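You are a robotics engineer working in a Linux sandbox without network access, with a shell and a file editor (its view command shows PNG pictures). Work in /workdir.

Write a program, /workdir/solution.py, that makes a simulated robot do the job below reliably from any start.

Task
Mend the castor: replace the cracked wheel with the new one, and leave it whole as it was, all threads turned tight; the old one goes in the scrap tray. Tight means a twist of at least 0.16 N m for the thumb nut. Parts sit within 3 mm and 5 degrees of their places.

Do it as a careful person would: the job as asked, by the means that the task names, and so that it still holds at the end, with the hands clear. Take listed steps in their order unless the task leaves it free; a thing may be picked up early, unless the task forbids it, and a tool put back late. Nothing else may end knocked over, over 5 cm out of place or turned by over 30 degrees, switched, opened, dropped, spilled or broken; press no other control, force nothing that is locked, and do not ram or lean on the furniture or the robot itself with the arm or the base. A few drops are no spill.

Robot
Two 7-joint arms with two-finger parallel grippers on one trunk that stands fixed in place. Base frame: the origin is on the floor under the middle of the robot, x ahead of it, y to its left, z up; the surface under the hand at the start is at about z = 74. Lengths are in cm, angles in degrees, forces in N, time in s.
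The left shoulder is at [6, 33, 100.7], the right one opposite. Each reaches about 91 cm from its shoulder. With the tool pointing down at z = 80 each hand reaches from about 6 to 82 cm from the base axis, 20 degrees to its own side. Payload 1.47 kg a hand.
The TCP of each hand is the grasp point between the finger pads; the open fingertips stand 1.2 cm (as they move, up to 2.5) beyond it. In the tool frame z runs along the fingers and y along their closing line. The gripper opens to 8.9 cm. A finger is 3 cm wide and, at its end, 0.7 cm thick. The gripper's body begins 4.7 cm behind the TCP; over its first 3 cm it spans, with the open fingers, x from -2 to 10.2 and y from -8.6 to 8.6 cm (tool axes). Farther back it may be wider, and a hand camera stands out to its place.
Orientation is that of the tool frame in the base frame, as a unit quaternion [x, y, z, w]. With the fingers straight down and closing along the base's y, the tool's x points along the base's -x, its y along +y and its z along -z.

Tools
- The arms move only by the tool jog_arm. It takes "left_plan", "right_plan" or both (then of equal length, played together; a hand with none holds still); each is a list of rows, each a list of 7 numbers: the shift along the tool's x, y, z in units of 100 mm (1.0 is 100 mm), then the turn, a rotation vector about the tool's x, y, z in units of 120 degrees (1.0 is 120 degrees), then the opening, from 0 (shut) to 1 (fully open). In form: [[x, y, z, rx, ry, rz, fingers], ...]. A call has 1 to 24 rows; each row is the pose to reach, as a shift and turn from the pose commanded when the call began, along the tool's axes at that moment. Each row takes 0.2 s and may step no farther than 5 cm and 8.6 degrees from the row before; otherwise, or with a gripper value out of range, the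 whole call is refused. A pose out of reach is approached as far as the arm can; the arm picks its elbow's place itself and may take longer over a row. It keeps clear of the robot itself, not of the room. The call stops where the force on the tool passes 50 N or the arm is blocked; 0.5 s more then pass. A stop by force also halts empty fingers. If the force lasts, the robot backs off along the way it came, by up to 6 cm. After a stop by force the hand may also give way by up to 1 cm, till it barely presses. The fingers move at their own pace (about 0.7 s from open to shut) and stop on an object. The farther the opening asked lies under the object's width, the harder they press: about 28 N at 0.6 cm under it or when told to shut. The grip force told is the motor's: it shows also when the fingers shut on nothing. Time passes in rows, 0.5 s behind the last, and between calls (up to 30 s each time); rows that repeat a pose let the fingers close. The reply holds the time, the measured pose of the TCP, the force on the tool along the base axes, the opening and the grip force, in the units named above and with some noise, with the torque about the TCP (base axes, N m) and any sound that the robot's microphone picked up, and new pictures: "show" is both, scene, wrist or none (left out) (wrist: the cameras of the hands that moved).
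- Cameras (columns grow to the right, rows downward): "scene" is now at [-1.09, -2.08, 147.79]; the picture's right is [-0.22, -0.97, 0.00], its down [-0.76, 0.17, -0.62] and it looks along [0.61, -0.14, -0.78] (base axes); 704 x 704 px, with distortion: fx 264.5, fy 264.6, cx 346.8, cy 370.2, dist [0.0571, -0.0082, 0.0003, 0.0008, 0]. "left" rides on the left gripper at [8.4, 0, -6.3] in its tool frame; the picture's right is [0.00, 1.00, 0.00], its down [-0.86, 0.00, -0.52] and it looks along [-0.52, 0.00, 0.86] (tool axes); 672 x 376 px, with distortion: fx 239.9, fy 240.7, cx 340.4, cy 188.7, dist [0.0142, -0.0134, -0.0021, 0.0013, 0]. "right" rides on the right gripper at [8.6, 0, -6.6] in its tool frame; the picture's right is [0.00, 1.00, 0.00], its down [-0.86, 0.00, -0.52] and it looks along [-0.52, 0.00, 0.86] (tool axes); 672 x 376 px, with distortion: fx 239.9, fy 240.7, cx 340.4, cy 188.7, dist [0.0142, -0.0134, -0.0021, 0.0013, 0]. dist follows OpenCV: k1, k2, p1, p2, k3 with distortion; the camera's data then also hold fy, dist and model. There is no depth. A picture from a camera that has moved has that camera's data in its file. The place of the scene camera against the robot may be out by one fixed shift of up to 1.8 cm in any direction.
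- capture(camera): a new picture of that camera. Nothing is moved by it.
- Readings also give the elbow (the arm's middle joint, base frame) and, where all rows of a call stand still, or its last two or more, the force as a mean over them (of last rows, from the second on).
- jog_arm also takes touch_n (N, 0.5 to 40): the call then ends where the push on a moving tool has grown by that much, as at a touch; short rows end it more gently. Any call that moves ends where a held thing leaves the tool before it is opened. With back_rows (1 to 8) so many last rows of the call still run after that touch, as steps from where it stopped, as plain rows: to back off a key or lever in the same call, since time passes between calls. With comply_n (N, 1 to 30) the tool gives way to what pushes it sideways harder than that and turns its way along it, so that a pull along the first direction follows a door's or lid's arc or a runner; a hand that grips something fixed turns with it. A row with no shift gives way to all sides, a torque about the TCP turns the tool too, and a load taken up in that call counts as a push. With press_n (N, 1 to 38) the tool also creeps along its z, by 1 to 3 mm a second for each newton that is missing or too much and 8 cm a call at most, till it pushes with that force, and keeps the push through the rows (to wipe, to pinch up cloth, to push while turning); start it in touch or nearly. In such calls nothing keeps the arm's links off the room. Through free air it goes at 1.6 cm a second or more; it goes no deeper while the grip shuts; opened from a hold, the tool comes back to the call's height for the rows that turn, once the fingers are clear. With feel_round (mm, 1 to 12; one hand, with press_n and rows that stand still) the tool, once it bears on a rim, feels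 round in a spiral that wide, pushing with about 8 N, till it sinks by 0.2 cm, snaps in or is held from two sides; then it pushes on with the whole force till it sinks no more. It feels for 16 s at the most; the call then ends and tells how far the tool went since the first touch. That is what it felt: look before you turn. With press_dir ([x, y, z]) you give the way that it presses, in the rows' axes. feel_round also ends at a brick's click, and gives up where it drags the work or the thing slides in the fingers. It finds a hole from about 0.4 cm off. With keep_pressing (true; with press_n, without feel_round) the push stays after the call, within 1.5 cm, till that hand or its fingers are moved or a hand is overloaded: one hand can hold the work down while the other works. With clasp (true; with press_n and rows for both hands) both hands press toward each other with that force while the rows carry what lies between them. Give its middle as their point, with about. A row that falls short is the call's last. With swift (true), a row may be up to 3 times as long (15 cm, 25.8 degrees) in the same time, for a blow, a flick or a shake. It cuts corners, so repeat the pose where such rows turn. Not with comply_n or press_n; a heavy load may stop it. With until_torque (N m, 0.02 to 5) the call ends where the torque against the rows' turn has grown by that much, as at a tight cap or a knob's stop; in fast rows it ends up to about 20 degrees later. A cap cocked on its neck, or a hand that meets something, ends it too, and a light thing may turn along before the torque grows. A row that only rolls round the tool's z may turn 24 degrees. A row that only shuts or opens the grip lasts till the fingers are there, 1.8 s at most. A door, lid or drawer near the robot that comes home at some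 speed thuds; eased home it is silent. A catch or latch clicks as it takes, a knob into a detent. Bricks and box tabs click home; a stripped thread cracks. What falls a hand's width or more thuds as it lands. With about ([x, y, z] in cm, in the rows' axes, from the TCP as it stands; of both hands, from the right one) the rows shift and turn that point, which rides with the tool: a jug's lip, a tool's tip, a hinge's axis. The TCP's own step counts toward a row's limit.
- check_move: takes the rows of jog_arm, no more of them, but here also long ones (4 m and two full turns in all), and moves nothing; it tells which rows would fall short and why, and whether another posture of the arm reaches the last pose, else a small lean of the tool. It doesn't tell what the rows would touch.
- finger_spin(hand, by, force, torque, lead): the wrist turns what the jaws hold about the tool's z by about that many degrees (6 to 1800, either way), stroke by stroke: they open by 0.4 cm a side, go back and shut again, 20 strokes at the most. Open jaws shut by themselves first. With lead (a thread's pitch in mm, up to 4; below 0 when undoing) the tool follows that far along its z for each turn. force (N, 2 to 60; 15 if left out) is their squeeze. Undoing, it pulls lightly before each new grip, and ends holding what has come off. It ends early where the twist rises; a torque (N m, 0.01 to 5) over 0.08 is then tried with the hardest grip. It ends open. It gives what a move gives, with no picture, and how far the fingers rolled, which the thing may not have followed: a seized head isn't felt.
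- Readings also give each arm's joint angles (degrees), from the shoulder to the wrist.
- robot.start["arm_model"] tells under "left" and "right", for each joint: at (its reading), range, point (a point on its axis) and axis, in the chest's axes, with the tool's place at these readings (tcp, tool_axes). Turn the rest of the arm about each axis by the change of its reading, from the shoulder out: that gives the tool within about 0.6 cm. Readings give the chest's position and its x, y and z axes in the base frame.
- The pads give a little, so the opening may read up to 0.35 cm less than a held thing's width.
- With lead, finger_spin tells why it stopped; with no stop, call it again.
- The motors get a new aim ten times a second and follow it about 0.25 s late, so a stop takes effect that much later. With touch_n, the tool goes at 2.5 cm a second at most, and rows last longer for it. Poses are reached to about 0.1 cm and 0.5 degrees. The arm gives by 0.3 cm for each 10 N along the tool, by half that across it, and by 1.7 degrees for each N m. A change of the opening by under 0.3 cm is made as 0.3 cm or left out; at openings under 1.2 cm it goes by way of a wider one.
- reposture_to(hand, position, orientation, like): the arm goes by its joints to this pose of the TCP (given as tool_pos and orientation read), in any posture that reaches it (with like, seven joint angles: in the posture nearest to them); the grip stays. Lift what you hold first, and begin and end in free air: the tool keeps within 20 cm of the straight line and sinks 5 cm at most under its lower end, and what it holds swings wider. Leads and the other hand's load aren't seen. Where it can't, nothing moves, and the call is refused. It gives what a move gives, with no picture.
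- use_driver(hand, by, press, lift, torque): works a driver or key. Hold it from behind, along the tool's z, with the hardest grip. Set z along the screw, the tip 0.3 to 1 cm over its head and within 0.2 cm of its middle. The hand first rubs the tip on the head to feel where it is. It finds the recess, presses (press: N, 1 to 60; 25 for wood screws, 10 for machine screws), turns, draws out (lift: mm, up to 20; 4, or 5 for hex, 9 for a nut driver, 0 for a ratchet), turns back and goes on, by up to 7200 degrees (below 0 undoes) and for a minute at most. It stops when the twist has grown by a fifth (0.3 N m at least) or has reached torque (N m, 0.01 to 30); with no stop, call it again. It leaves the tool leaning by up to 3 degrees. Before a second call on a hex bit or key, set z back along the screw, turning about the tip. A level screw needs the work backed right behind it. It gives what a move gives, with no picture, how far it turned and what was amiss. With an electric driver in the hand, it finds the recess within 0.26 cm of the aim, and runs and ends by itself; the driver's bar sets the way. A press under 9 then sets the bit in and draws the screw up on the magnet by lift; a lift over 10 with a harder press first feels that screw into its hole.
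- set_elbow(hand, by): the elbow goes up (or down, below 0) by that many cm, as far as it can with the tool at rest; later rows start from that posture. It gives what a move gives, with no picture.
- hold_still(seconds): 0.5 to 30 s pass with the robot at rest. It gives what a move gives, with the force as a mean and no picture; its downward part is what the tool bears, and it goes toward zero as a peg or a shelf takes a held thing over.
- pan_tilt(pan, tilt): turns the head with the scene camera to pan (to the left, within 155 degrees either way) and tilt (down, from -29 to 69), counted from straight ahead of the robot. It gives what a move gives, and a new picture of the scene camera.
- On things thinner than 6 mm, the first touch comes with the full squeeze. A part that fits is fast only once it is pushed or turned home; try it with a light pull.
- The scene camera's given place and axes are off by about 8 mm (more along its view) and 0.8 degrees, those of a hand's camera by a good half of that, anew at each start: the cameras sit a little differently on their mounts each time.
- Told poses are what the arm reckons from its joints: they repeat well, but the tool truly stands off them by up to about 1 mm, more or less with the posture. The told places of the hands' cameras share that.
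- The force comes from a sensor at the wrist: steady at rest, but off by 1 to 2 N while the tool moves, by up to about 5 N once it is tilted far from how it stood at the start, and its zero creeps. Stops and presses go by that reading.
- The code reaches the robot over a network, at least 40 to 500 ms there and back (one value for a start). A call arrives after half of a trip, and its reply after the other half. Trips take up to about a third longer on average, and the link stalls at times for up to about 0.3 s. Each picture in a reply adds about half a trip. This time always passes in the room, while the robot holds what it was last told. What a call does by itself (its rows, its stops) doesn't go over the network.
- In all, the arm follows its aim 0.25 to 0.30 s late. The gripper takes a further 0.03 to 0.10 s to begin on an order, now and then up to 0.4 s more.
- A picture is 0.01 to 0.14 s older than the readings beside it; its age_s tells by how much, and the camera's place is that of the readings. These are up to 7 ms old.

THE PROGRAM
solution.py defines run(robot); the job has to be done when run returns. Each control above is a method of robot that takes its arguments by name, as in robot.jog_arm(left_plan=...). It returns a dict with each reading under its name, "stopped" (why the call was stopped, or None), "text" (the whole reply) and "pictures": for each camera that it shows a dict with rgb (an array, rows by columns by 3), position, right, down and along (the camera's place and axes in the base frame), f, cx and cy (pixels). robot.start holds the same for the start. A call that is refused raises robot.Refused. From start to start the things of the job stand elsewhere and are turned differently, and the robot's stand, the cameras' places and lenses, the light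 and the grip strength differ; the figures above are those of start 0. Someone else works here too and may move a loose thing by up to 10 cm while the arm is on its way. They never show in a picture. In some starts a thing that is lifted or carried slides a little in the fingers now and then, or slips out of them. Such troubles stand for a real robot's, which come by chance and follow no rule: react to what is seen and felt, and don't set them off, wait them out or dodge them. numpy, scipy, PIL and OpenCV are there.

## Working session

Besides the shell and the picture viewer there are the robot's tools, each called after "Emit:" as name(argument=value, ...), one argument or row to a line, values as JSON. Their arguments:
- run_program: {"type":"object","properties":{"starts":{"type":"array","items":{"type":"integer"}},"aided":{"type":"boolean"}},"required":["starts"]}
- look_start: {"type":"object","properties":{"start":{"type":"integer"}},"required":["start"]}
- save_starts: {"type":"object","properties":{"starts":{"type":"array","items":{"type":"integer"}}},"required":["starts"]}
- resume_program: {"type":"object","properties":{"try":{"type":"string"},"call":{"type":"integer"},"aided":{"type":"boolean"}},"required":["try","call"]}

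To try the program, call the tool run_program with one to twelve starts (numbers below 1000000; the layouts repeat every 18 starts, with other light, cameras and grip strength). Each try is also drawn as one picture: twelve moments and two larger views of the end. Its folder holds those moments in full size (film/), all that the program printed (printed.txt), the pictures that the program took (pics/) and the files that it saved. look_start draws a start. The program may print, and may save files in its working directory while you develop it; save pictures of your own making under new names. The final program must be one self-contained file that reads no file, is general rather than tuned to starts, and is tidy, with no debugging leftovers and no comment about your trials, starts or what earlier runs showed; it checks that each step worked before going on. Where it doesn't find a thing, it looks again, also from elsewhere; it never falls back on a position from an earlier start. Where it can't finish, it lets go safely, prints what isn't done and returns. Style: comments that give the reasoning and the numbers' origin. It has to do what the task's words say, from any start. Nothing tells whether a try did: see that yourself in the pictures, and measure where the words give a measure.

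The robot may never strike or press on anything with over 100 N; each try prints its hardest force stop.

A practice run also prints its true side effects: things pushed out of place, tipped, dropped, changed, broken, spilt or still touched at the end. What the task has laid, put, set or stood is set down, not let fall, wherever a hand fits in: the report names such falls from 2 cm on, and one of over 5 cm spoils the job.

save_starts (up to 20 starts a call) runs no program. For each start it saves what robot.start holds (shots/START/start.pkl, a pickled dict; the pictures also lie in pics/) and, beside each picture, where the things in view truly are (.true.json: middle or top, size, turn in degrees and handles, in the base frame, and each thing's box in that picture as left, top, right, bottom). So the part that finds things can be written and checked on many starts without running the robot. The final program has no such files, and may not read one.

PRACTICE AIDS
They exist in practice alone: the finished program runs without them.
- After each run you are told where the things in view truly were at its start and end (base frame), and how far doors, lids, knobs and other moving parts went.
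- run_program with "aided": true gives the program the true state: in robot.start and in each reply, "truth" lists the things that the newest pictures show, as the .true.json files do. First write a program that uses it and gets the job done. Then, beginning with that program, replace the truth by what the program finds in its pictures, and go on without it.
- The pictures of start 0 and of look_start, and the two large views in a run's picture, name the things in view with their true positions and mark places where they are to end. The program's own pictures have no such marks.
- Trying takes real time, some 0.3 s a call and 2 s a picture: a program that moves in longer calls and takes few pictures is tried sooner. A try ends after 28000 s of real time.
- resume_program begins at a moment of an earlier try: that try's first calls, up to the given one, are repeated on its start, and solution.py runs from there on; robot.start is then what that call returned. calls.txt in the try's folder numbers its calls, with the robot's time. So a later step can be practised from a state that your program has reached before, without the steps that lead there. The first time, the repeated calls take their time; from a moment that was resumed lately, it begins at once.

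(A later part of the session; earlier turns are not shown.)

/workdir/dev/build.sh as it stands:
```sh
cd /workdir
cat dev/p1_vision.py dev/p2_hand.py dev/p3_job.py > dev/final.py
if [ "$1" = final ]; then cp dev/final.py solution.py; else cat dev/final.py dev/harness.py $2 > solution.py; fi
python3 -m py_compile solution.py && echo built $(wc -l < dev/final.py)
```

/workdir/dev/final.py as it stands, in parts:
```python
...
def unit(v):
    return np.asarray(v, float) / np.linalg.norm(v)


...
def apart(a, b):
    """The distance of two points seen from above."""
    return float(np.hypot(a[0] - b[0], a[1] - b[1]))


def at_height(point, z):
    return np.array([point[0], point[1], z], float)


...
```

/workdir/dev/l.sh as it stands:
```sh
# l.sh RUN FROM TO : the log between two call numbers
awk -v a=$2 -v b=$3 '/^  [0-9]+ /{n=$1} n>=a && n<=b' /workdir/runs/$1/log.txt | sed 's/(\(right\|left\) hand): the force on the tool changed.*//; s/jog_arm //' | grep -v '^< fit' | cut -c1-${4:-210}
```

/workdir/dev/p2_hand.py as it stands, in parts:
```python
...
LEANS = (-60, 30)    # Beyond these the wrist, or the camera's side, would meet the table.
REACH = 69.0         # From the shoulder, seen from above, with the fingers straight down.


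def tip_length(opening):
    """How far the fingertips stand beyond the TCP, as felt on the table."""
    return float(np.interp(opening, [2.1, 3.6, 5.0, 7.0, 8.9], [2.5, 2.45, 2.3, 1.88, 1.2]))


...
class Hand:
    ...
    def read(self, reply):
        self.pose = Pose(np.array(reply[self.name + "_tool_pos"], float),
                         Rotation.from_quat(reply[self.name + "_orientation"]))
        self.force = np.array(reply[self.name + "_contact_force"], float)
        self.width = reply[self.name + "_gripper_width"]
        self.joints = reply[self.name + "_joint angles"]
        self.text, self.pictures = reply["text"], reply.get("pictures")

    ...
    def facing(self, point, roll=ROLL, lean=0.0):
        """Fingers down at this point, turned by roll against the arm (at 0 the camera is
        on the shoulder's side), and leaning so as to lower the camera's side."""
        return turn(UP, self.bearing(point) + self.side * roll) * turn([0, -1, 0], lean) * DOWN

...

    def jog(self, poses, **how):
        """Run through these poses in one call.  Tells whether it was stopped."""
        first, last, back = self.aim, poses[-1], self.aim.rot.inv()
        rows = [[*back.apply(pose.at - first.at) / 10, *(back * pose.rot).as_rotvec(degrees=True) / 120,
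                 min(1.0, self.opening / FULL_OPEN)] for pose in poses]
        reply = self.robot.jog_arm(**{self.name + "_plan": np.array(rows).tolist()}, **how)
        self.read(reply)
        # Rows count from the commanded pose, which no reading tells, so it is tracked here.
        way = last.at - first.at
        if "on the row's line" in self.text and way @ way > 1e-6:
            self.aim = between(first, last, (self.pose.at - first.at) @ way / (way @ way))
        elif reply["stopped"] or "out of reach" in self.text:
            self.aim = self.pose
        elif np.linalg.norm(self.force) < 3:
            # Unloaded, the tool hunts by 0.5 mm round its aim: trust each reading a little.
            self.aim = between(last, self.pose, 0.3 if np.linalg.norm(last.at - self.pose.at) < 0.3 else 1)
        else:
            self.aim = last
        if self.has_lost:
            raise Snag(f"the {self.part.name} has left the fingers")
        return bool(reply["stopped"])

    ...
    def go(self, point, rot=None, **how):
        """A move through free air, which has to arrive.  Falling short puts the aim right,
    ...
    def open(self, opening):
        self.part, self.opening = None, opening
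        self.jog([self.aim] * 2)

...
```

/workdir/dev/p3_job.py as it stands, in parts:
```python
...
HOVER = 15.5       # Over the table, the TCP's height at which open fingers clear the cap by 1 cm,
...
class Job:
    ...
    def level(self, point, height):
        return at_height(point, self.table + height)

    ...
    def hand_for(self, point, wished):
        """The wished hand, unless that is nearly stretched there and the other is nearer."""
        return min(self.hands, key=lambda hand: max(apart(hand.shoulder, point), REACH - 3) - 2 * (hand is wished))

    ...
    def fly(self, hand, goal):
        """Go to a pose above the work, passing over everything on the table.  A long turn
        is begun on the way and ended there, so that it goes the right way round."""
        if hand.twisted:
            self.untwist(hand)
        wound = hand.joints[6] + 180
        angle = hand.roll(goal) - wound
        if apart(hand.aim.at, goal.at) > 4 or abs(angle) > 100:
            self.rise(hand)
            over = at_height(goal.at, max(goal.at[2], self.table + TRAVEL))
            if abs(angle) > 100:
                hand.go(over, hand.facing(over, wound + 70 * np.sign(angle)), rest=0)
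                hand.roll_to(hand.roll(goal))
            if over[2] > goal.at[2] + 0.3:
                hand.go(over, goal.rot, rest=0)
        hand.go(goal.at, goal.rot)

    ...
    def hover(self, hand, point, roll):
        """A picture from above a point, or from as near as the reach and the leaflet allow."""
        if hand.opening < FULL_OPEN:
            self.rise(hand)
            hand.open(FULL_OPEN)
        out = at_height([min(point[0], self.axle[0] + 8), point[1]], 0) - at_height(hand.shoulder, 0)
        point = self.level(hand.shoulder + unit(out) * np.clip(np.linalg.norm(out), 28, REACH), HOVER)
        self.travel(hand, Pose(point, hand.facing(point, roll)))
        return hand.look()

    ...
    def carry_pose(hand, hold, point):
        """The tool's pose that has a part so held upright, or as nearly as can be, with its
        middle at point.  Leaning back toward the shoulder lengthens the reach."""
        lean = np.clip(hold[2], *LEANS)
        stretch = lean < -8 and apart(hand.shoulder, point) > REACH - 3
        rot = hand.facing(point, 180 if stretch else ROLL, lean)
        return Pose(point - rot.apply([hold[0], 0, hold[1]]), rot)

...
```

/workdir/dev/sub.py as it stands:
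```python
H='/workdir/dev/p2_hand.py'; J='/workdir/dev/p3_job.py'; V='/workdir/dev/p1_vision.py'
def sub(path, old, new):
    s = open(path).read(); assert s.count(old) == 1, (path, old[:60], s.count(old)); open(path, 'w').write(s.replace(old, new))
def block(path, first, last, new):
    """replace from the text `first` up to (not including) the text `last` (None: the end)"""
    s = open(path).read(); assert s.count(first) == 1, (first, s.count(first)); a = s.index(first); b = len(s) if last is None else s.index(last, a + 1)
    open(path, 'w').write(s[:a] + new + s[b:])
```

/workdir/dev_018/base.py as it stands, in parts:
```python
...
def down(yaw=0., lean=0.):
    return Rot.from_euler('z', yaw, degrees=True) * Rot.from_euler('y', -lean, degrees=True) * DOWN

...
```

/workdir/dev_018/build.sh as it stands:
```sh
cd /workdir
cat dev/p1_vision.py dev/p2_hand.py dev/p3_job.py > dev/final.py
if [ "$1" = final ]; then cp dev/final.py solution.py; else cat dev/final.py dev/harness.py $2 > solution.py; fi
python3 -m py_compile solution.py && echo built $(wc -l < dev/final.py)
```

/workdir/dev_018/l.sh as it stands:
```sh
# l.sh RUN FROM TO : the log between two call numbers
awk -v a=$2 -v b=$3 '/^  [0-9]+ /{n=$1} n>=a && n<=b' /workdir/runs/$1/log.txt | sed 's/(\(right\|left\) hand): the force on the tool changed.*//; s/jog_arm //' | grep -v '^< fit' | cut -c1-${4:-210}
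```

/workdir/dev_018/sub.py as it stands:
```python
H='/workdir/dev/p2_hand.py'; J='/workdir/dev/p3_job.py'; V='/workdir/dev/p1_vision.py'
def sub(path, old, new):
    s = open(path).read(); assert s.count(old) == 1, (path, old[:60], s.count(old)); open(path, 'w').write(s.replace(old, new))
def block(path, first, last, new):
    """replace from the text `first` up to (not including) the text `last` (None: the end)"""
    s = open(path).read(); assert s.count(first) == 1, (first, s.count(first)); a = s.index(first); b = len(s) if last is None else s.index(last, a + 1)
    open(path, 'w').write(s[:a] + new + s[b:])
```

```bash
cd /workdir; sh dev/l.sh 021_start34 120 215 230 | grep -v "^      T" | head -120
```

```text
  120 390.7 l {'touch_n': 4} p[65.99, 4.99, 86.41] F[0.1, -0.4, 0.4] w5.35 g0.0 J[6, 48, 31, 70, -24, 68, -78] 
  121 393.3 l {'touch_n': 3.0} p[66.01, 4.95, 83.91] F[0.0, -0.4, 0.3] w5.35 g0.0 J[6, 50, 30, 71, -25, 66, -77] 
< reach_for = [0.0, 0.0, 7.05]
  122 394.9 l  p[66.0, 4.95, 83.94] F[-0.4, 0.0, 0.4] w3.56 g28.2 J[6, 50, 30, 71, -25, 66, -77] 
> draw_off(left)
  123 399.3 l {'touch_n': 10} p[66.03, 4.94, 92.62] F[-0.2, -0.5, -1.7] w3.56 g27.8 J[7, 46, 32, 63, -23, 77, -79] 
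> put_away(left)
> free_spot(left, (44.00, 0), right)
< free_spot = [44.0, -4.03, 73.93]
> put_down(left, [44.0, -4.03, 73.93])
  124 401.3 l  p[43.96, -4.0, 92.84] F[0.3, -0.5, -1.6] w3.56 g27.8 J[4, 18, 45, 106, -14, 62, -80] 
  125 402.1 l {'show': 'wrist'} p[44.01, -4.0, 92.84] F[0.0, -0.6, -1.5] w3.56 g27.5 J[4, 18, 45, 106, -14, 62, -80] 
HOLD 125 cracked wheel ok=True  hold [-0.01, 3.26, 0.07] est Pose([44.0, -4.0, 89.58],tilt 0.3 yaw 46) err [0.0, 0.0, -0.02] true tilt 0
  126 403.0 l  p[44.0, -3.99, 92.89] F[0.1, -0.4, -1.6] w3.56 g28.4 J[4, 18, 45, 106, -14, 62, -80] 
  127 406.4 l {'touch_n': 4} p[44.03, -4.01, 86.0] F[0.0, -0.5, -1.6] w3.56 g28.0 J[5, 25, 43, 111, -21, 53, -76] 
  128 409.6 l {'touch_n': 4} p[44.02, -4.01, 80.09] F[0.2, -0.1, -1.6] w3.56 g28.0 J[8, 31, 39, 113, -27, 45, -72] 
  129 411.6 l {'touch_n': 3.0} p[44.01, -4.02, 79.12] F[0.1, 0.2, 0.2] w3.56 g28.1 J[9, 32, 38, 113, -28, 44, -71] ["stopped in row 7 
> let_go(left)
  130 412.9 l  p[43.99, -4.01, 79.12] F[0.3, -0.6, 0.3] w5.4 g0.2 J[9, 32, 38, 113, -28, 44, -71] 
  131 413.9 l  p[43.95, -4.01, 81.13] F[0.0, -0.3, 0.2] w5.43 g0.0 J[8, 29, 40, 113, -26, 46, -73] 
  132 415.3 l  p[44.02, -4.01, 92.81] F[0.3, -0.5, 0.3] w5.43 g0.1 J[3, 18, 46, 107, -15, 61, -80] 
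< fetch = False
< step = False
> step()
  133 419.2 l  p[53.97, 50.1, 105.94] F[0.2, -0.4, 0.1] w8.88 g0.1 J[-32, 6, 13, 94, -1, 80, -89] 
  134 420.3 pan_tilt None 
> scrap()
> spot_tray()
< spot_tray = (Pose([76.6, -26.6, 73.93],tilt 0.0 yaw 60), 1.00)
< spot_tray = Pose([76.86, -26.83, 73.93],tilt 0.0 yaw 63)
> find_tray()
> spot_tray()
< spot_tray = (Pose([76.6, -26.6, 73.93],tilt 0.0 yaw 60), 1.00)
< spot_tray = Pose([76.86, -26.83, 73.93],tilt 0.0 yaw 63)
  135 424.1 r  p[73.95, -26.78, 92.71] F[0.2, 1.0, -0.4] w8.88 g0.0 J[0, 49, 10, 52, -8, 80, -142] 
  136 425.1 r  p[73.94, -26.87, 89.29] F[-0.4, -0.6, -0.2] w8.88 g0.1 J[0, 50, 10, 56, -8, 75, -142] 
  137 425.9 r {'show': 'wrist'} p[73.96, -26.79, 89.44] F[-0.1, 0.3, 0.1] w8.88 g0.1 J[0, 50, 10, 56, -8, 75, -142] 
  138 428.3 r  p[74.02, -26.81, 89.52] F[0.4, 0.5, 0.2] w8.88 g0.1 J[4, 49, 2, 56, -1, 74, -89] 
  139 429.1 r {'show': 'wrist'} p[74.02, -26.81, 89.5] F[0.4, 0.3, 0.0] w8.88 g0.0 J[4, 49, 2, 56, -1, 74, -90] 
< spot_tray = (Pose([76.46, -25.63, 73.93],tilt 0.0 yaw 60), 0.92)
> fetch(cracked wheel, right, [76.41, -25.53, 74.33])
> find(cracked wheel, right)
> locate(right, cracked wheel, [44.03, -4.02, 75.86])
  140 430.4 r  p[73.97, -26.84, 92.81] F[0.1, 0.2, 0.7] w8.88 g0.1 J[4, 49, 2, 52, -1, 79, -90] 
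  141 433.3 r  p[43.99, -4.02, 92.74] F[0.5, 0.2, -0.1] w8.88 g0.2 J[13, 4, 25, 119, -2, 57, -144] 
  142 434.3 r  p[44.06, -4.01, 89.42] F[0.0, 0.3, 0.1] w8.88 g0.1 J[13, 7, 25, 122, -4, 52, -142] 
  143 435.1 r {'show': 'wrist'} p[44.06, -4.01, 89.45] F[0.1, 0.2, 0.0] w8.88 g0.0 J[13, 7, 25, 122, -4, 52, -142] 
< spot = ([43.69, -4.06, 75.83])
  144 437.5 r  p[43.66, -4.05, 89.45] F[0.2, 0.2, -0.1] w8.88 g0.1 J[16, 6, 22, 122, -3, 52, -88] 
  145 438.3 r {'show': 'wrist'} p[43.66, -4.05, 89.45] F[0.2, 0.2, -0.1] w8.88 g0.0 J[16, 6, 22, 122, -3, 52, -88] 
< spot = ([43.65, -3.81, 75.83])
SEEN 145 cracked wheel Pose([44.0, -4.0, 75.83],tilt 0.0 yaw 0) share 0.97 err [-0.0, -0.0, -0.07] true [44.0, -4.0, 75.9] tilt 0
< locate = Pose([44.0, -4.0, 75.83],tilt 0.0 yaw 0)
< find = right
> pick(right, cracked wheel, [76.41, -25.53, 74.33])
> plan_grip(right, cracked wheel, [76.41, -25.53, 74.33])
< plan_grip = Pose([43.79, -3.74, 79.27],tilt 170.0 yaw 127)
> reach_for(right, cracked wheel, Pose([43.79, -3.74, 79.27],tilt 170.0 yaw 127))
  146 441.1 r  p[43.66, -4.07, 92.71] F[0.6, 0.4, 0.2] w8.88 g0.2 J[16, 4, 22, 120, -2, 57, -89] 
  147 442.3 r  p[45.12, -5.34, 90.95] F[0.2, 0.2, 0.0] w5.4 g0.0 J[12, 6, 20, 120, 9, 55, -100] 
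  148 446.9 r {'touch_n': 4} p[44.04, -4.1, 81.66] F[0.2, 0.4, 0.1] w5.4 g0.1 J[14, 16, 20, 126, 7, 40, -98] 
  149 449.6 r {'touch_n': 3.0} p[43.8, -3.69, 79.25] F[0.0, 0.5, 0.1] w5.4 g0.1 J[17, 19, 18, 126, 7, 36, -99] 
< reach_for = [1.25, -1.63, 11.66]
  150 451.1 r  p[43.81, -3.7, 79.26] F[0.8, 0.7, 0.1] w3.61 g27.7 J[17, 19, 18, 126, 7, 36, -99] 
  151 452.0 r {'show': 'wrist'} p[43.81, -3.69, 79.26] F[0.5, 0.3, 0.5] w3.61 g27.7 J[17, 19, 18, 126, 7, 36, -99] 
HOLD 151 cracked wheel ok=True fresh hold [-0.96, 3.31, -9.7] est Pose([44.05, -4.0, 75.84],tilt 0.1 yaw -53) err [0.05, -0.0, -0.06] true tilt 0
  152 453.0 r  p[43.9, -3.88, 80.21] F[0.3, 0.5, -2.0] w3.61 g27.8 J[17, 17, 18, 126, 7, 38, -99] 
  153 454.9 r  p[45.09, -5.39, 90.94] F[0.3, 0.6, -1.6] w3.61 g28.4 J[14, 6, 18, 120, 10, 56, -102] 
< fetch = True
> put_down(right, [76.41, -25.53, 74.33])
  154 455.7 r  p[45.0, -5.41, 92.69] F[0.5, 0.6, -2.3] w3.61 g28.1 J[14, 5, 18, 118, 10, 58, -101] 
  155 459.0 r  p[75.91, -24.95, 92.56] F[0.4, 0.3, -2.3] w3.61 g28.0 J[7, 63, -3, 28, 3, 90, -34] ['right hand out of reach, approached as far as the arm can: row 12 (row 12: the arm is stretched; short by 1.1 cm and 3.0 degrees)'
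  156 459.9 r  p[75.9, -25.1, 92.71] F[0.0, 0.5, -2.1] w3.61 g27.4 J[7, 64, -3, 25, 4, 91, -34] ['right hand out of reach, approached as far as the arm can: row 1 (row 1: the arm is stretched; short by 1.0 cm and 2.0 degrees)']
!! 156 t=459.9 SNAG in put_down: the right hand didn't get to [ 77. -25.  93.]
> back_off()
  157 460.9 l  p[53.92, 50.04, 105.83] F[-0.1, -0.6, 0.2] w8.88 g0.0 J[-31, 6, 13, 95, -1, 80, -89] 
> step()
  158 462.0 pan_tilt None 
> put_away(right)
> free_spot(right, (44.00, 0), left)
< free_spot = [44.0, -6.03, 73.93]
> put_down(right, [44.0, -6.03, 73.93])
  159 465.3 r  p[43.68, -5.67, 92.61] F[0.4, 0.3, -1.5] w3.61 g28.1 J[14, 2, 18, 121, 10, 58, -99] 
  160 466.1 r {'show': 'wrist'} p[43.77, -5.68, 92.61] F[0.3, 0.4, -1.8] w3.61 g27.8 J[14, 3, 18, 121, 10, 58, -99] 
HOLD 160 cracked wheel ok=True  hold [-0.95, 3.3, -9.63] est Pose([43.98, -6.01, 89.19],tilt 0.3 yaw -55) err [-0.02, -0.01, -0.11] true tilt 0
  161 467.0 r  p[43.76, -5.68, 92.61] F[0.3, 0.5, -1.7] w3.61 g27.7 J[14, 3, 18, 121, 10, 58, -99] 
  162 470.2 r {'touch_n': 4} p[43.77, -5.65, 86.25] F[0.4, 0.4, -1.7] w3.61 g28.0 J[14, 8, 19, 126, 9, 47, -99] 
  163 473.4 r {'touch_n': 4} p[43.73, -5.7, 80.41] F[0.4, 0.5, -1.6] w3.61 g28.0 J[15, 15, 18, 129, 8, 38, -99] 
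  164 475.6 r {'touch_n': 3.0} p[43.76, -5.67, 79.27] F[0.3, 0.6, -1.4] w3.61 g27.7 J[15, 17, 18, 129, 7, 36, -99] ["stopped in row 8 
> let_go(right)
  165 476.9 r  p[43.78, -5.66, 79.28] F[0.3, 0.6, 0.3] w5.43 g0.1 J[15, 17, 18, 129, 7, 36, -99] 
  166 477.9 r  p[43.79, -5.68, 81.2] F[0.4, 0.5, -0.2] w5.43 g0.0 J[14, 14, 18, 128, 8, 39, -99] 
  167 479.2 r  p[43.83, -5.73, 92.8] F[0.5, 0.5, 0.0] w5.43 g0.0 J[13, 2, 19, 121, 10, 58, -99] 
< step = False
> step()
  168 482.4 r  p[54.02, -50.11, 105.82] F[0.5, 0.6, 0.2] w8.85 g0.1 J[-13, 6, -7, 95, 1, 80, -91] 
  169 483.5 pan_tilt None 
> scrap()
> spot_tray()
< spot_tray = (Pose([76.6, -26.6, 73.93],tilt 0.0 yaw 60), 1.00)
< spot_tray = Pose([76.87, -26.81, 73.93],tilt 0.0 yaw 62)
> find_tray()
> spot_tray()
< spot_tray = (Pose([76.6, -26.6, 73.93],tilt 0.0 yaw 60), 1.00)
< spot_tray = Pose([76.87, -26.81, 73.93],tilt 0.0 yaw 62)
  170 488.3 r  p[74.0, -26.94, 92.52] F[0.4, 0.5, 0.1] w8.85 g0.1 J[0, 50, 10, 51, -7, 80, -142] 
  171 490.1 r  p[74.03, -26.79, 89.32] F[0.3, 0.4, 0.2] w8.85 g0.0 J[0, 50, 10, 56, -8, 75, -142] 
  172 490.9 r {'show': 'wrist'} p[74.03, -26.8, 89.35] F[0.4, 0.4, 0.2] w8.85 g0.1 J[0, 50, 10, 56, -8, 75, -142] 
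  173 493.1 r  p[74.02, -26.78, 89.46] F[0.4, 0.8, -0.2] w8.85 g0.0 J[5, 49, 1, 56, -1, 74, -89] 
  174 493.9 r {'show': 'wrist'} p[74.02, -26.78, 89.44] F[0.3, 0.9, -0.2] w8.85 g0.1 J[5, 49, 1, 56, -1, 74, -90] 
< spot_tray = (Pose([76.47, -25.61, 73.93],tilt 0.0 yaw 60), 0.92)
> fetch(cracked wheel, right, [76.41, -25.55, 74.33])
> find(cracked wheel, right)
> locate(right, cracked wheel, [43.99, -5.99, 75.85])
  175 495.8 r  p[74.05, -26.79, 92.59] F[0.3, 0.5, 0.1] w8.85 g0.0 J[5, 49, 1, 51, -1, 80, -90] 
  176 499.3 r  p[43.97, -6.13, 92.78] F[0.2, 0.6, 0.0] w8.85 g0.1 J[12, 2, 23, 122, -1, 57, -144] 
  177 500.3 r  p[43.95, -6.09, 89.49] F[0.5, 0.7, 0.2] w8.85 g0.0 J[12, 5, 23, 124, -2, 51, -143] 
  178 501.1 r {'show': 'wrist'} p[43.95, -6.1, 89.49] F[0.5, 0.8, 0.2] w8.85 g0.1 J[12, 4, 23, 124, -2, 51, -143] 
< spot = ([43.65, -6.03, 75.83])
  179 503.5 r  p[43.68, -6.07, 89.44] F[0.4, 0.8, 0.4] w8.85 g0.1 J[14, 4, 21, 125, -2, 51, -89] 
```

```bash
cd /workdir; cat > /tmp/e2.py <<'EOF'
exec(open('/workdir/dev/sub.py').read())
sub(H, '''    def jog(self, poses''', '''    def within_reach(self, point):
        """The nearest point that the arm reaches with the fingers straight down."""
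        middle = at_height(self.shoulder, point[2])
        return middle + unit(point - middle) * np.clip(apart(point, middle), *REACH)

    def jog(self, poses''')
sub(H, "REACH = 69.0         # From", "REACH = (28, 69)     # From")
sub(J, '''                hand.go(over, hand.facing(over, wound + 70 * np.sign(angle)), rest=0)
''', '''                near = hand.within_reach(over)
                hand.go(near, hand.facing(near, wound + 70 * np.sign(angle)), rest=0)
''')
sub(J, '''        out = at_height([min(point[0], self.axle[0] + 8), point[1]], 0) - at_height(hand.shoulder, 0)
        point = self.level(hand.shoulder + unit(out) * np.clip(np.linalg.norm(out), 28, REACH), HOVER)
''', '''        point = hand.within_reach(self.level([min(point[0], self.axle[0] + 8), point[1]], HOVER))
''')
sub(J, '''        return min(self.hands, key=lambda hand: max(apart(hand.shoulder, point), REACH - 3) - 2 * (hand is wished))''',
 '''        return min(self.hands, key=lambda hand: max(apart(hand.shoulder, point), FAR) - 2 * (hand is wished))''')
sub(J, "apart(hand.shoulder, point) > REACH - 3", "apart(hand.shoulder, point) > FAR")
sub(H, "\n\n\ndef tip_length", "\nFAR = 66             # From here on the arm is nearly stretched.\n\n\ndef tip_length")
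EOF
python3 /tmp/e2.py; sed -n 1,12p dev/p2_hand.py; grep -n REACH dev/p*.py; sh dev/build.sh
```

```text
# -------------------------------------------------------------------------- hands

FULL_OPEN = 8.88
DOWN = Rotation.from_quat([0, 1, 0, 0])
ROLL = 90.0          # The usual turn of the hand against its arm; the wrist stops at 5 and 355.
LEANS = (-60, 30)    # Beyond these the wrist, or the camera's side, would meet the table.
REACH = (28, 69)     # From the shoulder, seen from above, with the fingers straight down.
FAR = 66             # From here on the arm is nearly stretched.


dev/p2_hand.py:9:REACH = (28, 69)     # From the shoulder, seen from above, with the fingers straight down.
dev/p2_hand.py:103:        return middle + unit(point - middle) * np.clip(apart(point, middle), *REACH)
built 1395
```

Emit:
run_program(
  starts=[52,54,55,56,57,58,59,60,61,62,63,64],
  aided=true,
)

```text
start 52: the program ran to its end; ended at 980 s after 345 calls; force stops 0; side effects: none; picture: runs/022_start52/film.png
truly, at the start (base frame, cm): new wheel middle [58.0, 24.5, 75.9], turned -115.0 degrees; brass collar middle [66.0, 5.0, 83.1], turned -90.0 degrees; thumb nut middle [66.0, 5.0, 84.4], turned -90.0 degrees; axle cap middle [66.0, 5.0, 86.5], turned -90.0 degrees; cracked wheel middle [66.0, 5.0, 80.7], turned -90.0 degrees; scrap tray top [76.5, -25.6, 74.4], turned -117.0 degrees
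truly, at the end (base frame, cm): new wheel middle [66.0, 5.0, 80.7], turned -134.0 degrees; brass collar middle [66.0, 5.0, 83.1], turned -89.0 degrees; thumb nut middle [66.0, 5.0, 84.4], turned 89.0 degrees; axle cap middle [66.0, 5.0, 86.5], turned -90.0 degrees; cracked wheel middle [76.4, -25.5, 76.3], turned 128.0 degrees; scrap tray top [76.5, -25.6, 74.4], turned -117.0 degrees
Done: the castor is mended and the cracked wheel is in the tray.
snags: 1 ['159 t=506.0 SNAG in reach_for: the fingers met something on their way to the new wheel'] cpu 27 elbow (113.7, 21) tilts [0, 0, 0, 0, 0]

start 54: the program ran to its end; ended at 908 s after 314 calls; force stops 0; side effects: none; picture: runs/022_start54/film.png
truly, at the start (base frame, cm): new wheel middle [47.6, 14.4, 75.9], turned -88.0 degrees; brass collar middle [66.0, -5.0, 83.1], turned -90.0 degrees; thumb nut middle [66.0, -5.0, 84.4], turned -90.0 degrees; axle cap middle [66.0, -5.0, 86.5], turned -90.0 degrees; cracked wheel middle [66.0, -5.0, 80.7], turned -90.0 degrees; scrap tray top [65.8, -37.2, 74.4], turned -71.0 degrees
truly, at the end (base frame, cm): new wheel middle [66.0, -5.0, 80.7], turned -112.0 degrees; brass collar middle [66.0, -5.0, 83.1], turned -90.0 degrees; thumb nut middle [66.0, -5.0, 84.4], turned -84.0 degrees; axle cap middle [66.0, -5.0, 86.5], turned -132.0 degrees; cracked wheel middle [65.8, -37.1, 76.3], turned -119.0 degrees; scrap tray top [65.8, -37.2, 74.4], turned -71.0 degrees; scrap tray middle [65.8, -37.2, 75.5], turned -71.0 degrees
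Done: the castor is mended and the cracked wheel is in the tray.
snags: 1 ['251 t=800.4 SNAG in pick: the fingers shut to 0.0 cm, not on the cap'] cpu 30 elbow (114.6, 28) tilts [0, 0, 0, 0, 0]

start 55: the program ran to its end; ended at 904 s after 322 calls; force stops 0; side effects: none; picture: runs/022_start55/film.png
truly, at the start (base frame, cm): new wheel middle [67.7, 34.4, 75.9], turned -79.0 degrees; brass collar middle [66.0, 10.0, 83.1], turned -90.0 degrees; thumb nut middle [66.0, 10.0, 84.4], turned -90.0 degrees; axle cap middle [66.0, 10.0, 86.5], turned -90.0 degrees; cracked wheel middle [66.0, 10.0, 80.7], turned -90.0 degrees; scrap tray top [65.9, -26.3, 74.4], turned -100.0 degrees
truly, at the end (base frame, cm): new wheel middle [66.0, 10.0, 80.7], turned -101.0 degrees; brass collar middle [66.0, 10.0, 83.1], turned -87.0 degrees; thumb nut middle [66.0, 10.0, 84.4], turned 84.0 degrees; axle cap middle [66.0, 10.0, 86.5], turned -90.0 degrees; cracked wheel middle [65.8, -26.2, 76.3], turned -145.0 degrees; scrap tray top [65.9, -26.3, 74.4], turned -100.0 degrees; scrap tray middle [65.9, -26.3, 75.5], turned -100.0 degrees
Done: the castor is mended and the cracked wheel is in the tray.
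snags: 1 ['65 t=307.1 SNAG in put_down: the thumb nut has left the fingers'] cpu 27 elbow (114.0, 25) tilts [0, 0, 0, 0, 0]

start 56: the program ran to its end; ended at 922 s after 314 calls; force stops 0; side effects: none; picture: runs/022_start56/film.png
truly, at the start (base frame, cm): new wheel middle [62.3, 24.0, 75.9], turned -29.0 degrees; brass collar middle [61.0, -10.0, 83.1], turned -90.0 degrees; thumb nut middle [61.0, -10.0, 84.4], turned -90.0 degrees; axle cap middle [61.0, -10.0, 86.5], turned -90.0 degrees; cracked wheel middle [61.0, -10.0, 80.7], turned -90.0 degrees; scrap tray top [50.3, -43.8, 74.4], turned -85.0 degrees
truly, at the end (base frame, cm): axle spacer middle [61.0, -10.0, 78.2], turned -90.0 degrees; new wheel middle [61.0, -10.0, 80.7], turned -87.0 degrees; thumb nut middle [61.0, -10.0, 84.4], turned -81.0 degrees; axle cap middle [61.0, -10.0, 86.5], turned -89.0 degrees; cracked wheel middle [50.4, -43.7, 76.3], turned -126.0 degrees; scrap tray top [50.3, -43.8, 74.4], turned -85.0 degrees; scrap tray middle [50.3, -43.8, 75.5], turned -85.0 degrees
Done: the castor is mended and the cracked wheel is in the tray.
snags: 0 [] cpu 28 elbow (114.4, 21) tilts [0, 0, 0, 0, 0]

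start 57: the program ran to its end; ended at 1005 s after 339 calls; force stops 0; side effects: none; picture: runs/022_start57/film.png
truly, at the start (base frame, cm): new wheel middle [60.1, 16.4, 75.9], turned -167.0 degrees; brass collar middle [61.0, -5.0, 83.1], turned -90.0 degrees; thumb nut middle [61.0, -5.0, 84.4], turned -90.0 degrees; axle cap middle [61.0, -5.0, 86.5], turned -90.0 degrees; cracked wheel middle [61.0, -5.0, 80.7], turned -90.0 degrees; scrap tray top [47.9, -34.2, 74.4], turned -115.0 degrees; scrap tray middle [47.9, -34.2, 75.5], turned -115.0 degrees
truly, at the end (base frame, cm): axle spacer middle [61.0, -5.0, 78.2], turned -90.0 degrees; new wheel middle [61.0, -5.0, 80.7], turned 154.0 degrees; brass collar middle [61.0, -5.0, 83.1], turned -91.0 degrees; thumb nut middle [61.0, -5.0, 84.4], turned -74.0 degrees; axle cap middle [61.0, -5.0, 86.5], turned -91.0 degrees; cracked wheel middle [47.9, -34.2, 76.3], turned -118.0 degrees; scrap tray top [47.9, -34.2, 74.4], turned -115.0 degrees; scrap tray middle [47.9, -34.2, 75.5], turned -115.0 degrees; lid middle [93.0, -61.0, 89.3], turned -105.0 degrees
Done: the castor is mended and the cracked wheel is in the tray.
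snags: 1 ['153 t=511.0 SNAG in reach_for: the fingers met something on their way to the new wheel'] cpu 31 elbow (117.79, 28) tilts [0, 0, 0, 0, 0]

start 58: the program ran to its end; ended at 1033 s after 369 calls; force stops 0; side effects: none; picture: runs/022_start58/film.png
truly, at the start (base frame, cm): new wheel middle [58.0, 24.0, 75.9], turned 97.0 degrees; brass collar middle [61.0, 0.0, 83.1], turned -90.0 degrees; thumb nut middle [61.0, 0.0, 84.4], turned -90.0 degrees; axle cap middle [61.0, 0.0, 86.5], turned -90.0 degrees; cracked wheel middle [61.0, 0.0, 80.7], turned -90.0 degrees; scrap tray top [58.1, -31.5, 74.4], turned -100.0 degrees
truly, at the end (base frame, cm): new wheel middle [61.0, 0.0, 80.7], turned 76.0 degrees; brass collar middle [61.0, -0.1, 83.1], turned -96.0 degrees; thumb nut middle [61.0, 0.0, 84.4], turned -78.0 degrees; axle cap middle [61.0, 0.0, 86.5], turned -87.0 degrees; cracked wheel middle [58.1, -31.4, 76.3], turned -147.0 degrees; scrap tray top [58.1, -31.5, 74.4], turned -100.0 degrees; scrap tray middle [58.1, -31.5, 75.5], turned -100.0 degrees; lid middle [93.0, -56.0, 89.3], turned -105.0 degrees
Done: the castor is mended and the cracked wheel is in the tray.
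snags: 3 ['60 t=300.6 SNAG in put_down: the thumb nut has left the fingers', '193 t=559.4 SNAG in pick: the fingers shut to 0.0 cm, not on the collar', '312 t=932.6 SNAG in thread_on: the cap has left the fingers'] cpu 33 elbow (118.69, 96) tilts [0, 0, 0, 0, 0]

start 59: the program ran to its end; ended at 902 s after 317 calls; force stops 0; side effects: none; picture: runs/022_start59/film.png
truly, at the start (base frame, cm): new wheel middle [64.1, 17.9, 75.9], turned -100.0 degrees; brass collar middle [66.0, -5.0, 83.1], turned -90.0 degrees; thumb nut middle [66.0, -5.0, 84.4], turned -90.0 degrees; axle cap middle [66.0, -5.0, 86.5], turned -90.0 degrees; cracked wheel middle [66.0, -5.0, 80.7], turned -90.0 degrees; scrap tray top [52.8, -32.0, 74.4], turned -123.0 degrees; scrap tray middle [52.8, -32.0, 75.5], turned -123.0 degrees
truly, at the end (base frame, cm): axle spacer middle [66.0, -5.0, 78.2], turned -90.0 degrees; new wheel middle [66.0, -5.0, 80.7], turned -143.0 degrees; brass collar middle [66.0, -5.0, 83.1], turned -90.0 degrees; thumb nut middle [66.0, -5.0, 84.4], turned -86.0 degrees; axle cap middle [66.0, -5.0, 86.5], turned -89.0 degrees; cracked wheel middle [52.8, -32.0, 76.3], turned -114.0 degrees; scrap tray top [52.8, -32.0, 74.4], turned -123.0 degrees; scrap tray middle [52.8, -32.0, 75.5], turned -123.0 degrees
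Done: the castor is mended and the cracked wheel is in the tray.
snags: 0 [] cpu 30 elbow (114.31, 21) tilts [0, 0, 0, 0, 0]

start 60: the program ran to its end; ended at 1093 s after 365 calls; force stops 0; side effects: none; picture: runs/022_start60/film.png
truly, at the start (base frame, cm): new wheel middle [64.4, 33.8, 75.9], turned -23.0 degrees; brass collar middle [66.0, -5.0, 83.1], turned -90.0 degrees; thumb nut middle [66.0, -5.0, 84.4], turned -90.0 degrees; axle cap middle [66.0, -5.0, 86.5], turned -90.0 degrees; cracked wheel middle [66.0, -5.0, 80.7], turned -90.0 degrees; scrap tray top [63.0, -36.2, 74.4], turned -110.0 degrees
truly, at the end (base frame, cm): new wheel middle [66.0, -5.0, 80.7], turned -79.0 degrees; brass collar middle [66.0, -5.0, 83.1], turned -94.0 degrees; thumb nut middle [66.0, -5.0, 84.4], turned -74.0 degrees; axle cap middle [66.0, -5.0, 86.5], turned -159.0 degrees; cracked wheel middle [63.0, -36.1, 76.3], turned -118.0 degrees; scrap tray top [63.0, -36.2, 74.4], turned -110.0 degrees; scrap tray middle [63.0, -36.2, 75.5], turned -110.0 degrees
Done: the castor is mended and the cracked wheel is in the tray.
snags: 1 ['43 t=99.4 SNAG in put_down: the cap has left the fingers'] cpu 29 elbow (114.31, 21) tilts [0, 0, 0, 0, 0]

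start 61: the program ran to its end; ended at 895 s after 321 calls; force stops 0; side effects: none; picture: runs/022_start61/film.png
truly, at the start (base frame, cm): new wheel middle [61.4, 28.7, 75.9], turned 76.0 degrees; brass collar middle [66.0, 10.0, 83.1], turned -90.0 degrees; thumb nut middle [66.0, 10.0, 84.4], turned -90.0 degrees; axle cap middle [66.0, 10.0, 86.5], turned -90.0 degrees; cracked wheel middle [66.0, 10.0, 80.7], turned -90.0 degrees; scrap tray top [61.0, -24.1, 74.4], turned -82.0 degrees
truly, at the end (base frame, cm): new wheel middle [66.1, 10.0, 80.7], turned 60.0 degrees; brass collar middle [66.0, 10.0, 83.1], turned -87.0 degrees; thumb nut middle [66.0, 10.0, 84.4], turned 92.0 degrees; axle cap middle [66.0, 10.0, 86.5], turned -90.0 degrees; cracked wheel middle [60.9, -24.0, 76.3], turned -142.0 degrees; scrap tray top [61.0, -24.1, 74.4], turned -82.0 degrees; scrap tray middle [61.0, -24.1, 75.5], turned -82.0 degrees
Done: the castor is mended and the cracked wheel is in the tray.
snags: 0 [] cpu 25 elbow (114.4, 26) tilts [0, 0, 0, 0, 0]

start 62: the program ran to its end; ended at 978 s after 319 calls; force stops 0; side effects: none; picture: runs/022_start62/film.png
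truly, at the start (base frame, cm): new wheel middle [66.7, 27.9, 75.9], turned 61.0 degrees; brass collar middle [61.0, 0.0, 83.1], turned -90.0 degrees; thumb nut middle [61.0, 0.0, 84.4], turned -90.0 degrees; axle cap middle [61.0, 0.0, 86.5], turned -90.0 degrees; cracked wheel middle [61.0, 0.0, 80.7], turned -90.0 degrees; scrap tray top [58.6, -36.0, 74.4], turned -61.0 degrees; scrap tray middle [58.6, -36.0, 75.5], turned -61.0 degrees
truly, at the end (base frame, cm): new wheel middle [61.0, -0.1, 80.7], turned 35.0 degrees; brass collar middle [61.0, 0.0, 83.1], turned -87.0 degrees; thumb nut middle [61.0, 0.0, 84.4], turned 99.0 degrees; axle cap middle [61.0, 0.0, 86.6], turned -90.0 degrees; cracked wheel middle [58.8, -35.9, 76.3], turned -153.0 degrees; scrap tray top [58.6, -36.0, 74.4], turned -61.0 degrees; scrap tray middle [58.6, -36.0, 75.5], turned -61.0 degrees; lid middle [93.0, -56.0, 89.3], turned -105.0 degrees
Done: the castor is mended and the cracked wheel is in the tray.
snags: 0 [] cpu 25 elbow (118.98, 257) tilts [0, 0, 0, 0, 0]

start 63: the program ran to its end; ended at 1282 s after 454 calls; force stops 0; side effects: none; picture: runs/022_start63/film.png
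truly, at the start (base frame, cm): new wheel middle [61.1, 28.6, 75.9], turned 81.0 degrees; brass collar middle [61.0, 0.0, 83.1], turned -90.0 degrees; thumb nut middle [61.0, 0.0, 84.4], turned -90.0 degrees; axle cap middle [61.0, 0.0, 86.5], turned -90.0 degrees; cracked wheel middle [61.0, 0.0, 80.7], turned -90.0 degrees; scrap tray top [51.9, -28.2, 74.4], turned -112.0 degrees; scrap tray middle [51.9, -28.2, 75.5], turned -112.0 degrees
truly, at the end (base frame, cm): new wheel middle [61.0, 0.0, 80.7], turned 55.0 degrees; brass collar middle [61.1, 0.0, 83.1], turned -88.0 degrees; thumb nut middle [61.0, 0.0, 84.4], turned 98.0 degrees; axle cap middle [61.0, 0.0, 86.6], turned 0.0 degrees; cracked wheel middle [51.8, -28.0, 76.3], turned -146.0 degrees; scrap tray top [51.9, -28.2, 74.4], turned -112.0 degrees; scrap tray middle [51.9, -28.2, 75.5], turned -112.0 degrees; lid middle [93.0, -56.0, 89.3], turned -105.0 degrees
Done: the castor is mended and the cracked wheel is in the tray.
snags: 4 ['40 t=89.7 SNAG in put_down: the cap has left the fingers', '130 t=469.9 SNAG in reach_for: the fingers met something on their way to the cracked wheel', '328 t=1025.9 SNAG in put_down: the cap has left the fingers', '361 t=1092.9 SNAG in put_down: the cap has left the fingers'] cpu 40 elbow (118.99, 102) tilts [0, 0, 0, 0, 0]

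start 64: the program ran to its end; ended at 987 s after 359 calls; force stops 0; side effects: none; picture: runs/022_start64/film.png
truly, at the start (base frame, cm): new wheel middle [65.4, 24.7, 75.9], turned 81.0 degrees; brass collar middle [61.0, 0.0, 83.1], turned -90.0 degrees; thumb nut middle [61.0, 0.0, 84.4], turned -90.0 degrees; axle cap middle [61.0, 0.0, 86.5], turned -90.0 degrees; cracked wheel middle [61.0, 0.0, 80.7], turned -90.0 degrees; scrap tray top [54.0, -33.4, 74.4], turned -77.0 degrees; scrap tray middle [54.0, -33.4, 75.5], turned -77.0 degrees
truly, at the end (base frame, cm): new wheel middle [61.1, 0.0, 80.7], turned 58.0 degrees; brass collar middle [61.0, 0.0, 83.1], turned -87.0 degrees; thumb nut middle [61.0, 0.0, 84.4], turned 99.0 degrees; axle cap middle [61.0, 0.0, 86.5], turned -92.0 degrees; cracked wheel middle [54.0, -33.2, 76.3], turned -146.0 degrees; scrap tray top [54.0, -33.4, 74.4], turned -77.0 degrees; scrap tray middle [54.0, -33.4, 75.5], turned -77.0 degrees; lid middle [93.0, -56.0, 89.3], turned -105.0 degrees
Done: the castor is mended and the cracked wheel is in the tray.
snags: 1 ['130 t=441.3 SNAG in pick: the cracked wheel has left the fingers'] cpu 29 elbow (118.91, 98) tilts [0, 0, 0, 0, 0]
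```

```bash
cd /workdir; for x in "52 150 165" "57 146 158" "54 244 256" "58 187 197" "63 122 136"; do set -- $x; echo "== $1"; sh dev/l.sh 022_start$1 $2 $3 200 | grep "SEEN\|!!\|plan_grip =\|touch_n\|w0.0" | cut -c1-200; done
```

```text
== 52
SEEN 155 new wheel Pose([58.05, 24.51, 75.87],tilt 0.0 yaw -0) share 0.91 err [0.05, 0.01, -0.03] true [58.0, 24.5, 75.9] tilt 0
< plan_grip = Pose([58.05, 24.51, 79.12],tilt 180.0 yaw -99)
  158 503.4 l {'touch_n': 4} p[58.12, 24.5, 81.67] F[0.2, 0.3, 0.6] w5.4 g0.0 J[30, 24, -22, 114, 12, 44, -99] 
  159 506.0 l {'touch_n': 3.0} p[58.1, 24.46, 79.71] F[0.7, 0.4, 0.9] w5.4 g0.1 J[29, 26, -20, 115, 13, 41, -99] ["stopped in row 9 
!! 159 t=506.0 SNAG in reach_for: the fingers met something on their way to the new wheel
  161 510.7 l {'touch_n': 15} p[58.08, 24.46, 86.54] F[0.2, 0.4, 0.4] w7.2 g0.0 J[30, 19, -22, 112, 9, 50, -96] 
  162 514.2 l {'touch_n': 15} p[58.07, 24.51, 92.73] F[0.4, 0.3, 0.6] w7.2 g0.1 J[30, 14, -22, 108, 6, 59, -94] 
== 57
SEEN 149 new wheel Pose([38.91, 3.45, 75.85],tilt 0.0 yaw -0) share 0.92 err [-0.09, -0.05, -0.05] true [39.0, 3.5, 75.9] tilt 0
< plan_grip = Pose([38.91, 3.45, 79.1],tilt 180.0 yaw 138)
  152 508.5 r {'touch_n': 4} p[38.91, 3.44, 81.64] F[0.3, 0.5, -0.2] w5.39 g0.0 J[13, 20, 36, 122, -17, 42, -78] 
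  153 511.0 r {'touch_n': 3.0} p[38.96, 3.54, 80.02] F[-0.1, -0.2, 0.9] w5.39 g0.1 J[14, 22, 34, 123, -19, 40, -76] ["stopped in row 8 
!! 153 t=511.0 SNAG in reach_for: the fingers met something on their way to the new wheel
  156 517.1 r {'touch_n': 15} p[38.95, 3.43, 86.89] F[0.3, 0.5, -0.3] w7.21 g0.1 J[11, 14, 38, 120, -11, 49, -82] 
  157 520.5 r {'touch_n': 15} p[38.92, 3.43, 92.73] F[0.3, 0.4, -0.5] w7.21 g0.0 J[10, 8, 40, 116, -6, 58, -85] 
== 54
SEEN 245 cap Pose([48.93, -17.07, 74.81],tilt 0.0 yaw 0) share 0.97 err [-0.07, -0.07, -0.09] true [49.0, -17.0, 74.9] tilt 0
< plan_grip = Pose([48.93, -17.07, 76.56],tilt 180.0 yaw 110)
  248 793.1 r {'touch_n': 4} p[48.93, -17.04, 84.52] F[0.9, 0.5, 0.2] w3.88 g0.1 J[1, 8, 20, 129, -4, 43, -87] 
  249 796.1 r {'touch_n': 4} p[48.92, -17.05, 79.07] F[0.8, 0.3, 0.3] w3.88 g0.0 J[-2, 16, 22, 131, -10, 34, -83] 
  250 798.8 r {'touch_n': 3.0} p[48.97, -17.08, 76.56] F[0.9, 0.6, 0.6] w3.88 g0.1 J[0, 20, 20, 131, -13, 31, -81] 
  251 800.4 r  p[48.96, -17.08, 76.56] F[0.9, 0.5, 0.5] w0.0 g23.0 J[0, 20, 20, 131, -13, 31, -81] 
!! 251 t=800.4 SNAG in pick: the fingers shut to 0.0 cm, not on the cap
  254 806.7 r {'touch_n': 15} p[48.98, -17.08, 84.96] F[1.2, 0.9, 0.1] w1.78 g0.1 J[-3, 8, 24, 129, -4, 43, -87] 
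  255 810.8 r {'touch_n': 15} p[48.96, -17.05, 92.73] F[0.8, 0.6, -0.1] w1.78 g0.1 J[-4, 0, 24, 124, 0, 56, -90] 
== 58
SEEN 187 collar Pose([37.0, 10.04, 74.51],tilt 0.0 yaw -0) share 0.91 err [-0.0, 0.04, 0.01] true [37.0, 10.0, 74.5] tilt 0
< plan_grip = Pose([37.0, 10.04, 76.59],tilt 180.0 yaw -127)
  190 551.9 l {'touch_n': 4} p[36.98, 10.03, 84.41] F[-0.5, -0.2, -0.1] w4.59 g0.0 J[12, -5, 24, 144, 3, 40, -92] 
  191 555.0 l {'touch_n': 4} p[36.99, 10.03, 79.09] F[-0.1, -0.3, -0.1] w4.59 g0.0 J[12, 4, 24, 146, -4, 30, -87] 
  192 557.7 l {'touch_n': 3.0} p[36.98, 10.08, 76.61] F[-0.1, 0.1, -0.2] w4.59 g0.0 J[13, 9, 23, 146, -8, 25, -84] 
  193 559.4 l  p[36.99, 10.08, 76.62] F[0.2, 0.2, -0.2] w0.0 g21.9 J[13, 9, 23, 147, -8, 25, -84] 
!! 193 t=559.4 SNAG in pick: the fingers shut to 0.0 cm, not on the collar
  195 564.8 l {'touch_n': 15} p[36.99, 10.04, 84.88] F[-0.1, 0.3, -0.3] w1.79 g0.0 J[12, -6, 24, 144, 3, 41, -92] 
  196 568.9 l {'touch_n': 15} p[37.03, 10.08, 92.79] F[0.1, -0.1, -0.2] w1.79 g0.0 J[10, -15, 25, 138, 8, 56, -96] 
== 63
SEEN 126 cracked wheel Pose([35.08, -8.07, 75.82],tilt 0.0 yaw 0) share 0.93 err [-0.02, 0.03, -0.08] true [35.1, -8.1, 75.9] tilt 0
< plan_grip = Pose([35.08, -8.07, 79.07],tilt 180.0 yaw 131)
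  129 467.6 r {'touch_n': 4} p[35.12, -8.06, 81.58] F[0.2, 0.6, -0.6] w5.4 g0.1 J[19, -1, 21, 146, 0, 34, -90] 
  130 469.9 r {'touch_n': 3.0} p[35.07, -8.05, 80.03] F[0.4, 0.8, 0.1] w5.4 g0.5 J[19, 2, 21, 147, -1, 31, -89] ["stopped in row 7 
!! 130 t=469.9 SNAG in reach_for: the fingers met something on their way to the cracked wheel
  133 476.5 r {'touch_n': 15} p[35.09, -8.05, 86.86] F[0.4, 0.6, -0.2] w7.2 g0.0 J[20, -9, 21, 144, 4, 45, -93] 
  134 480.0 r {'touch_n': 15} p[35.06, -8.05, 92.77] F[0.1, 0.6, -0.3] w7.2 g0.1 J[20, -15, 19, 138, 6, 56, -95] 
```

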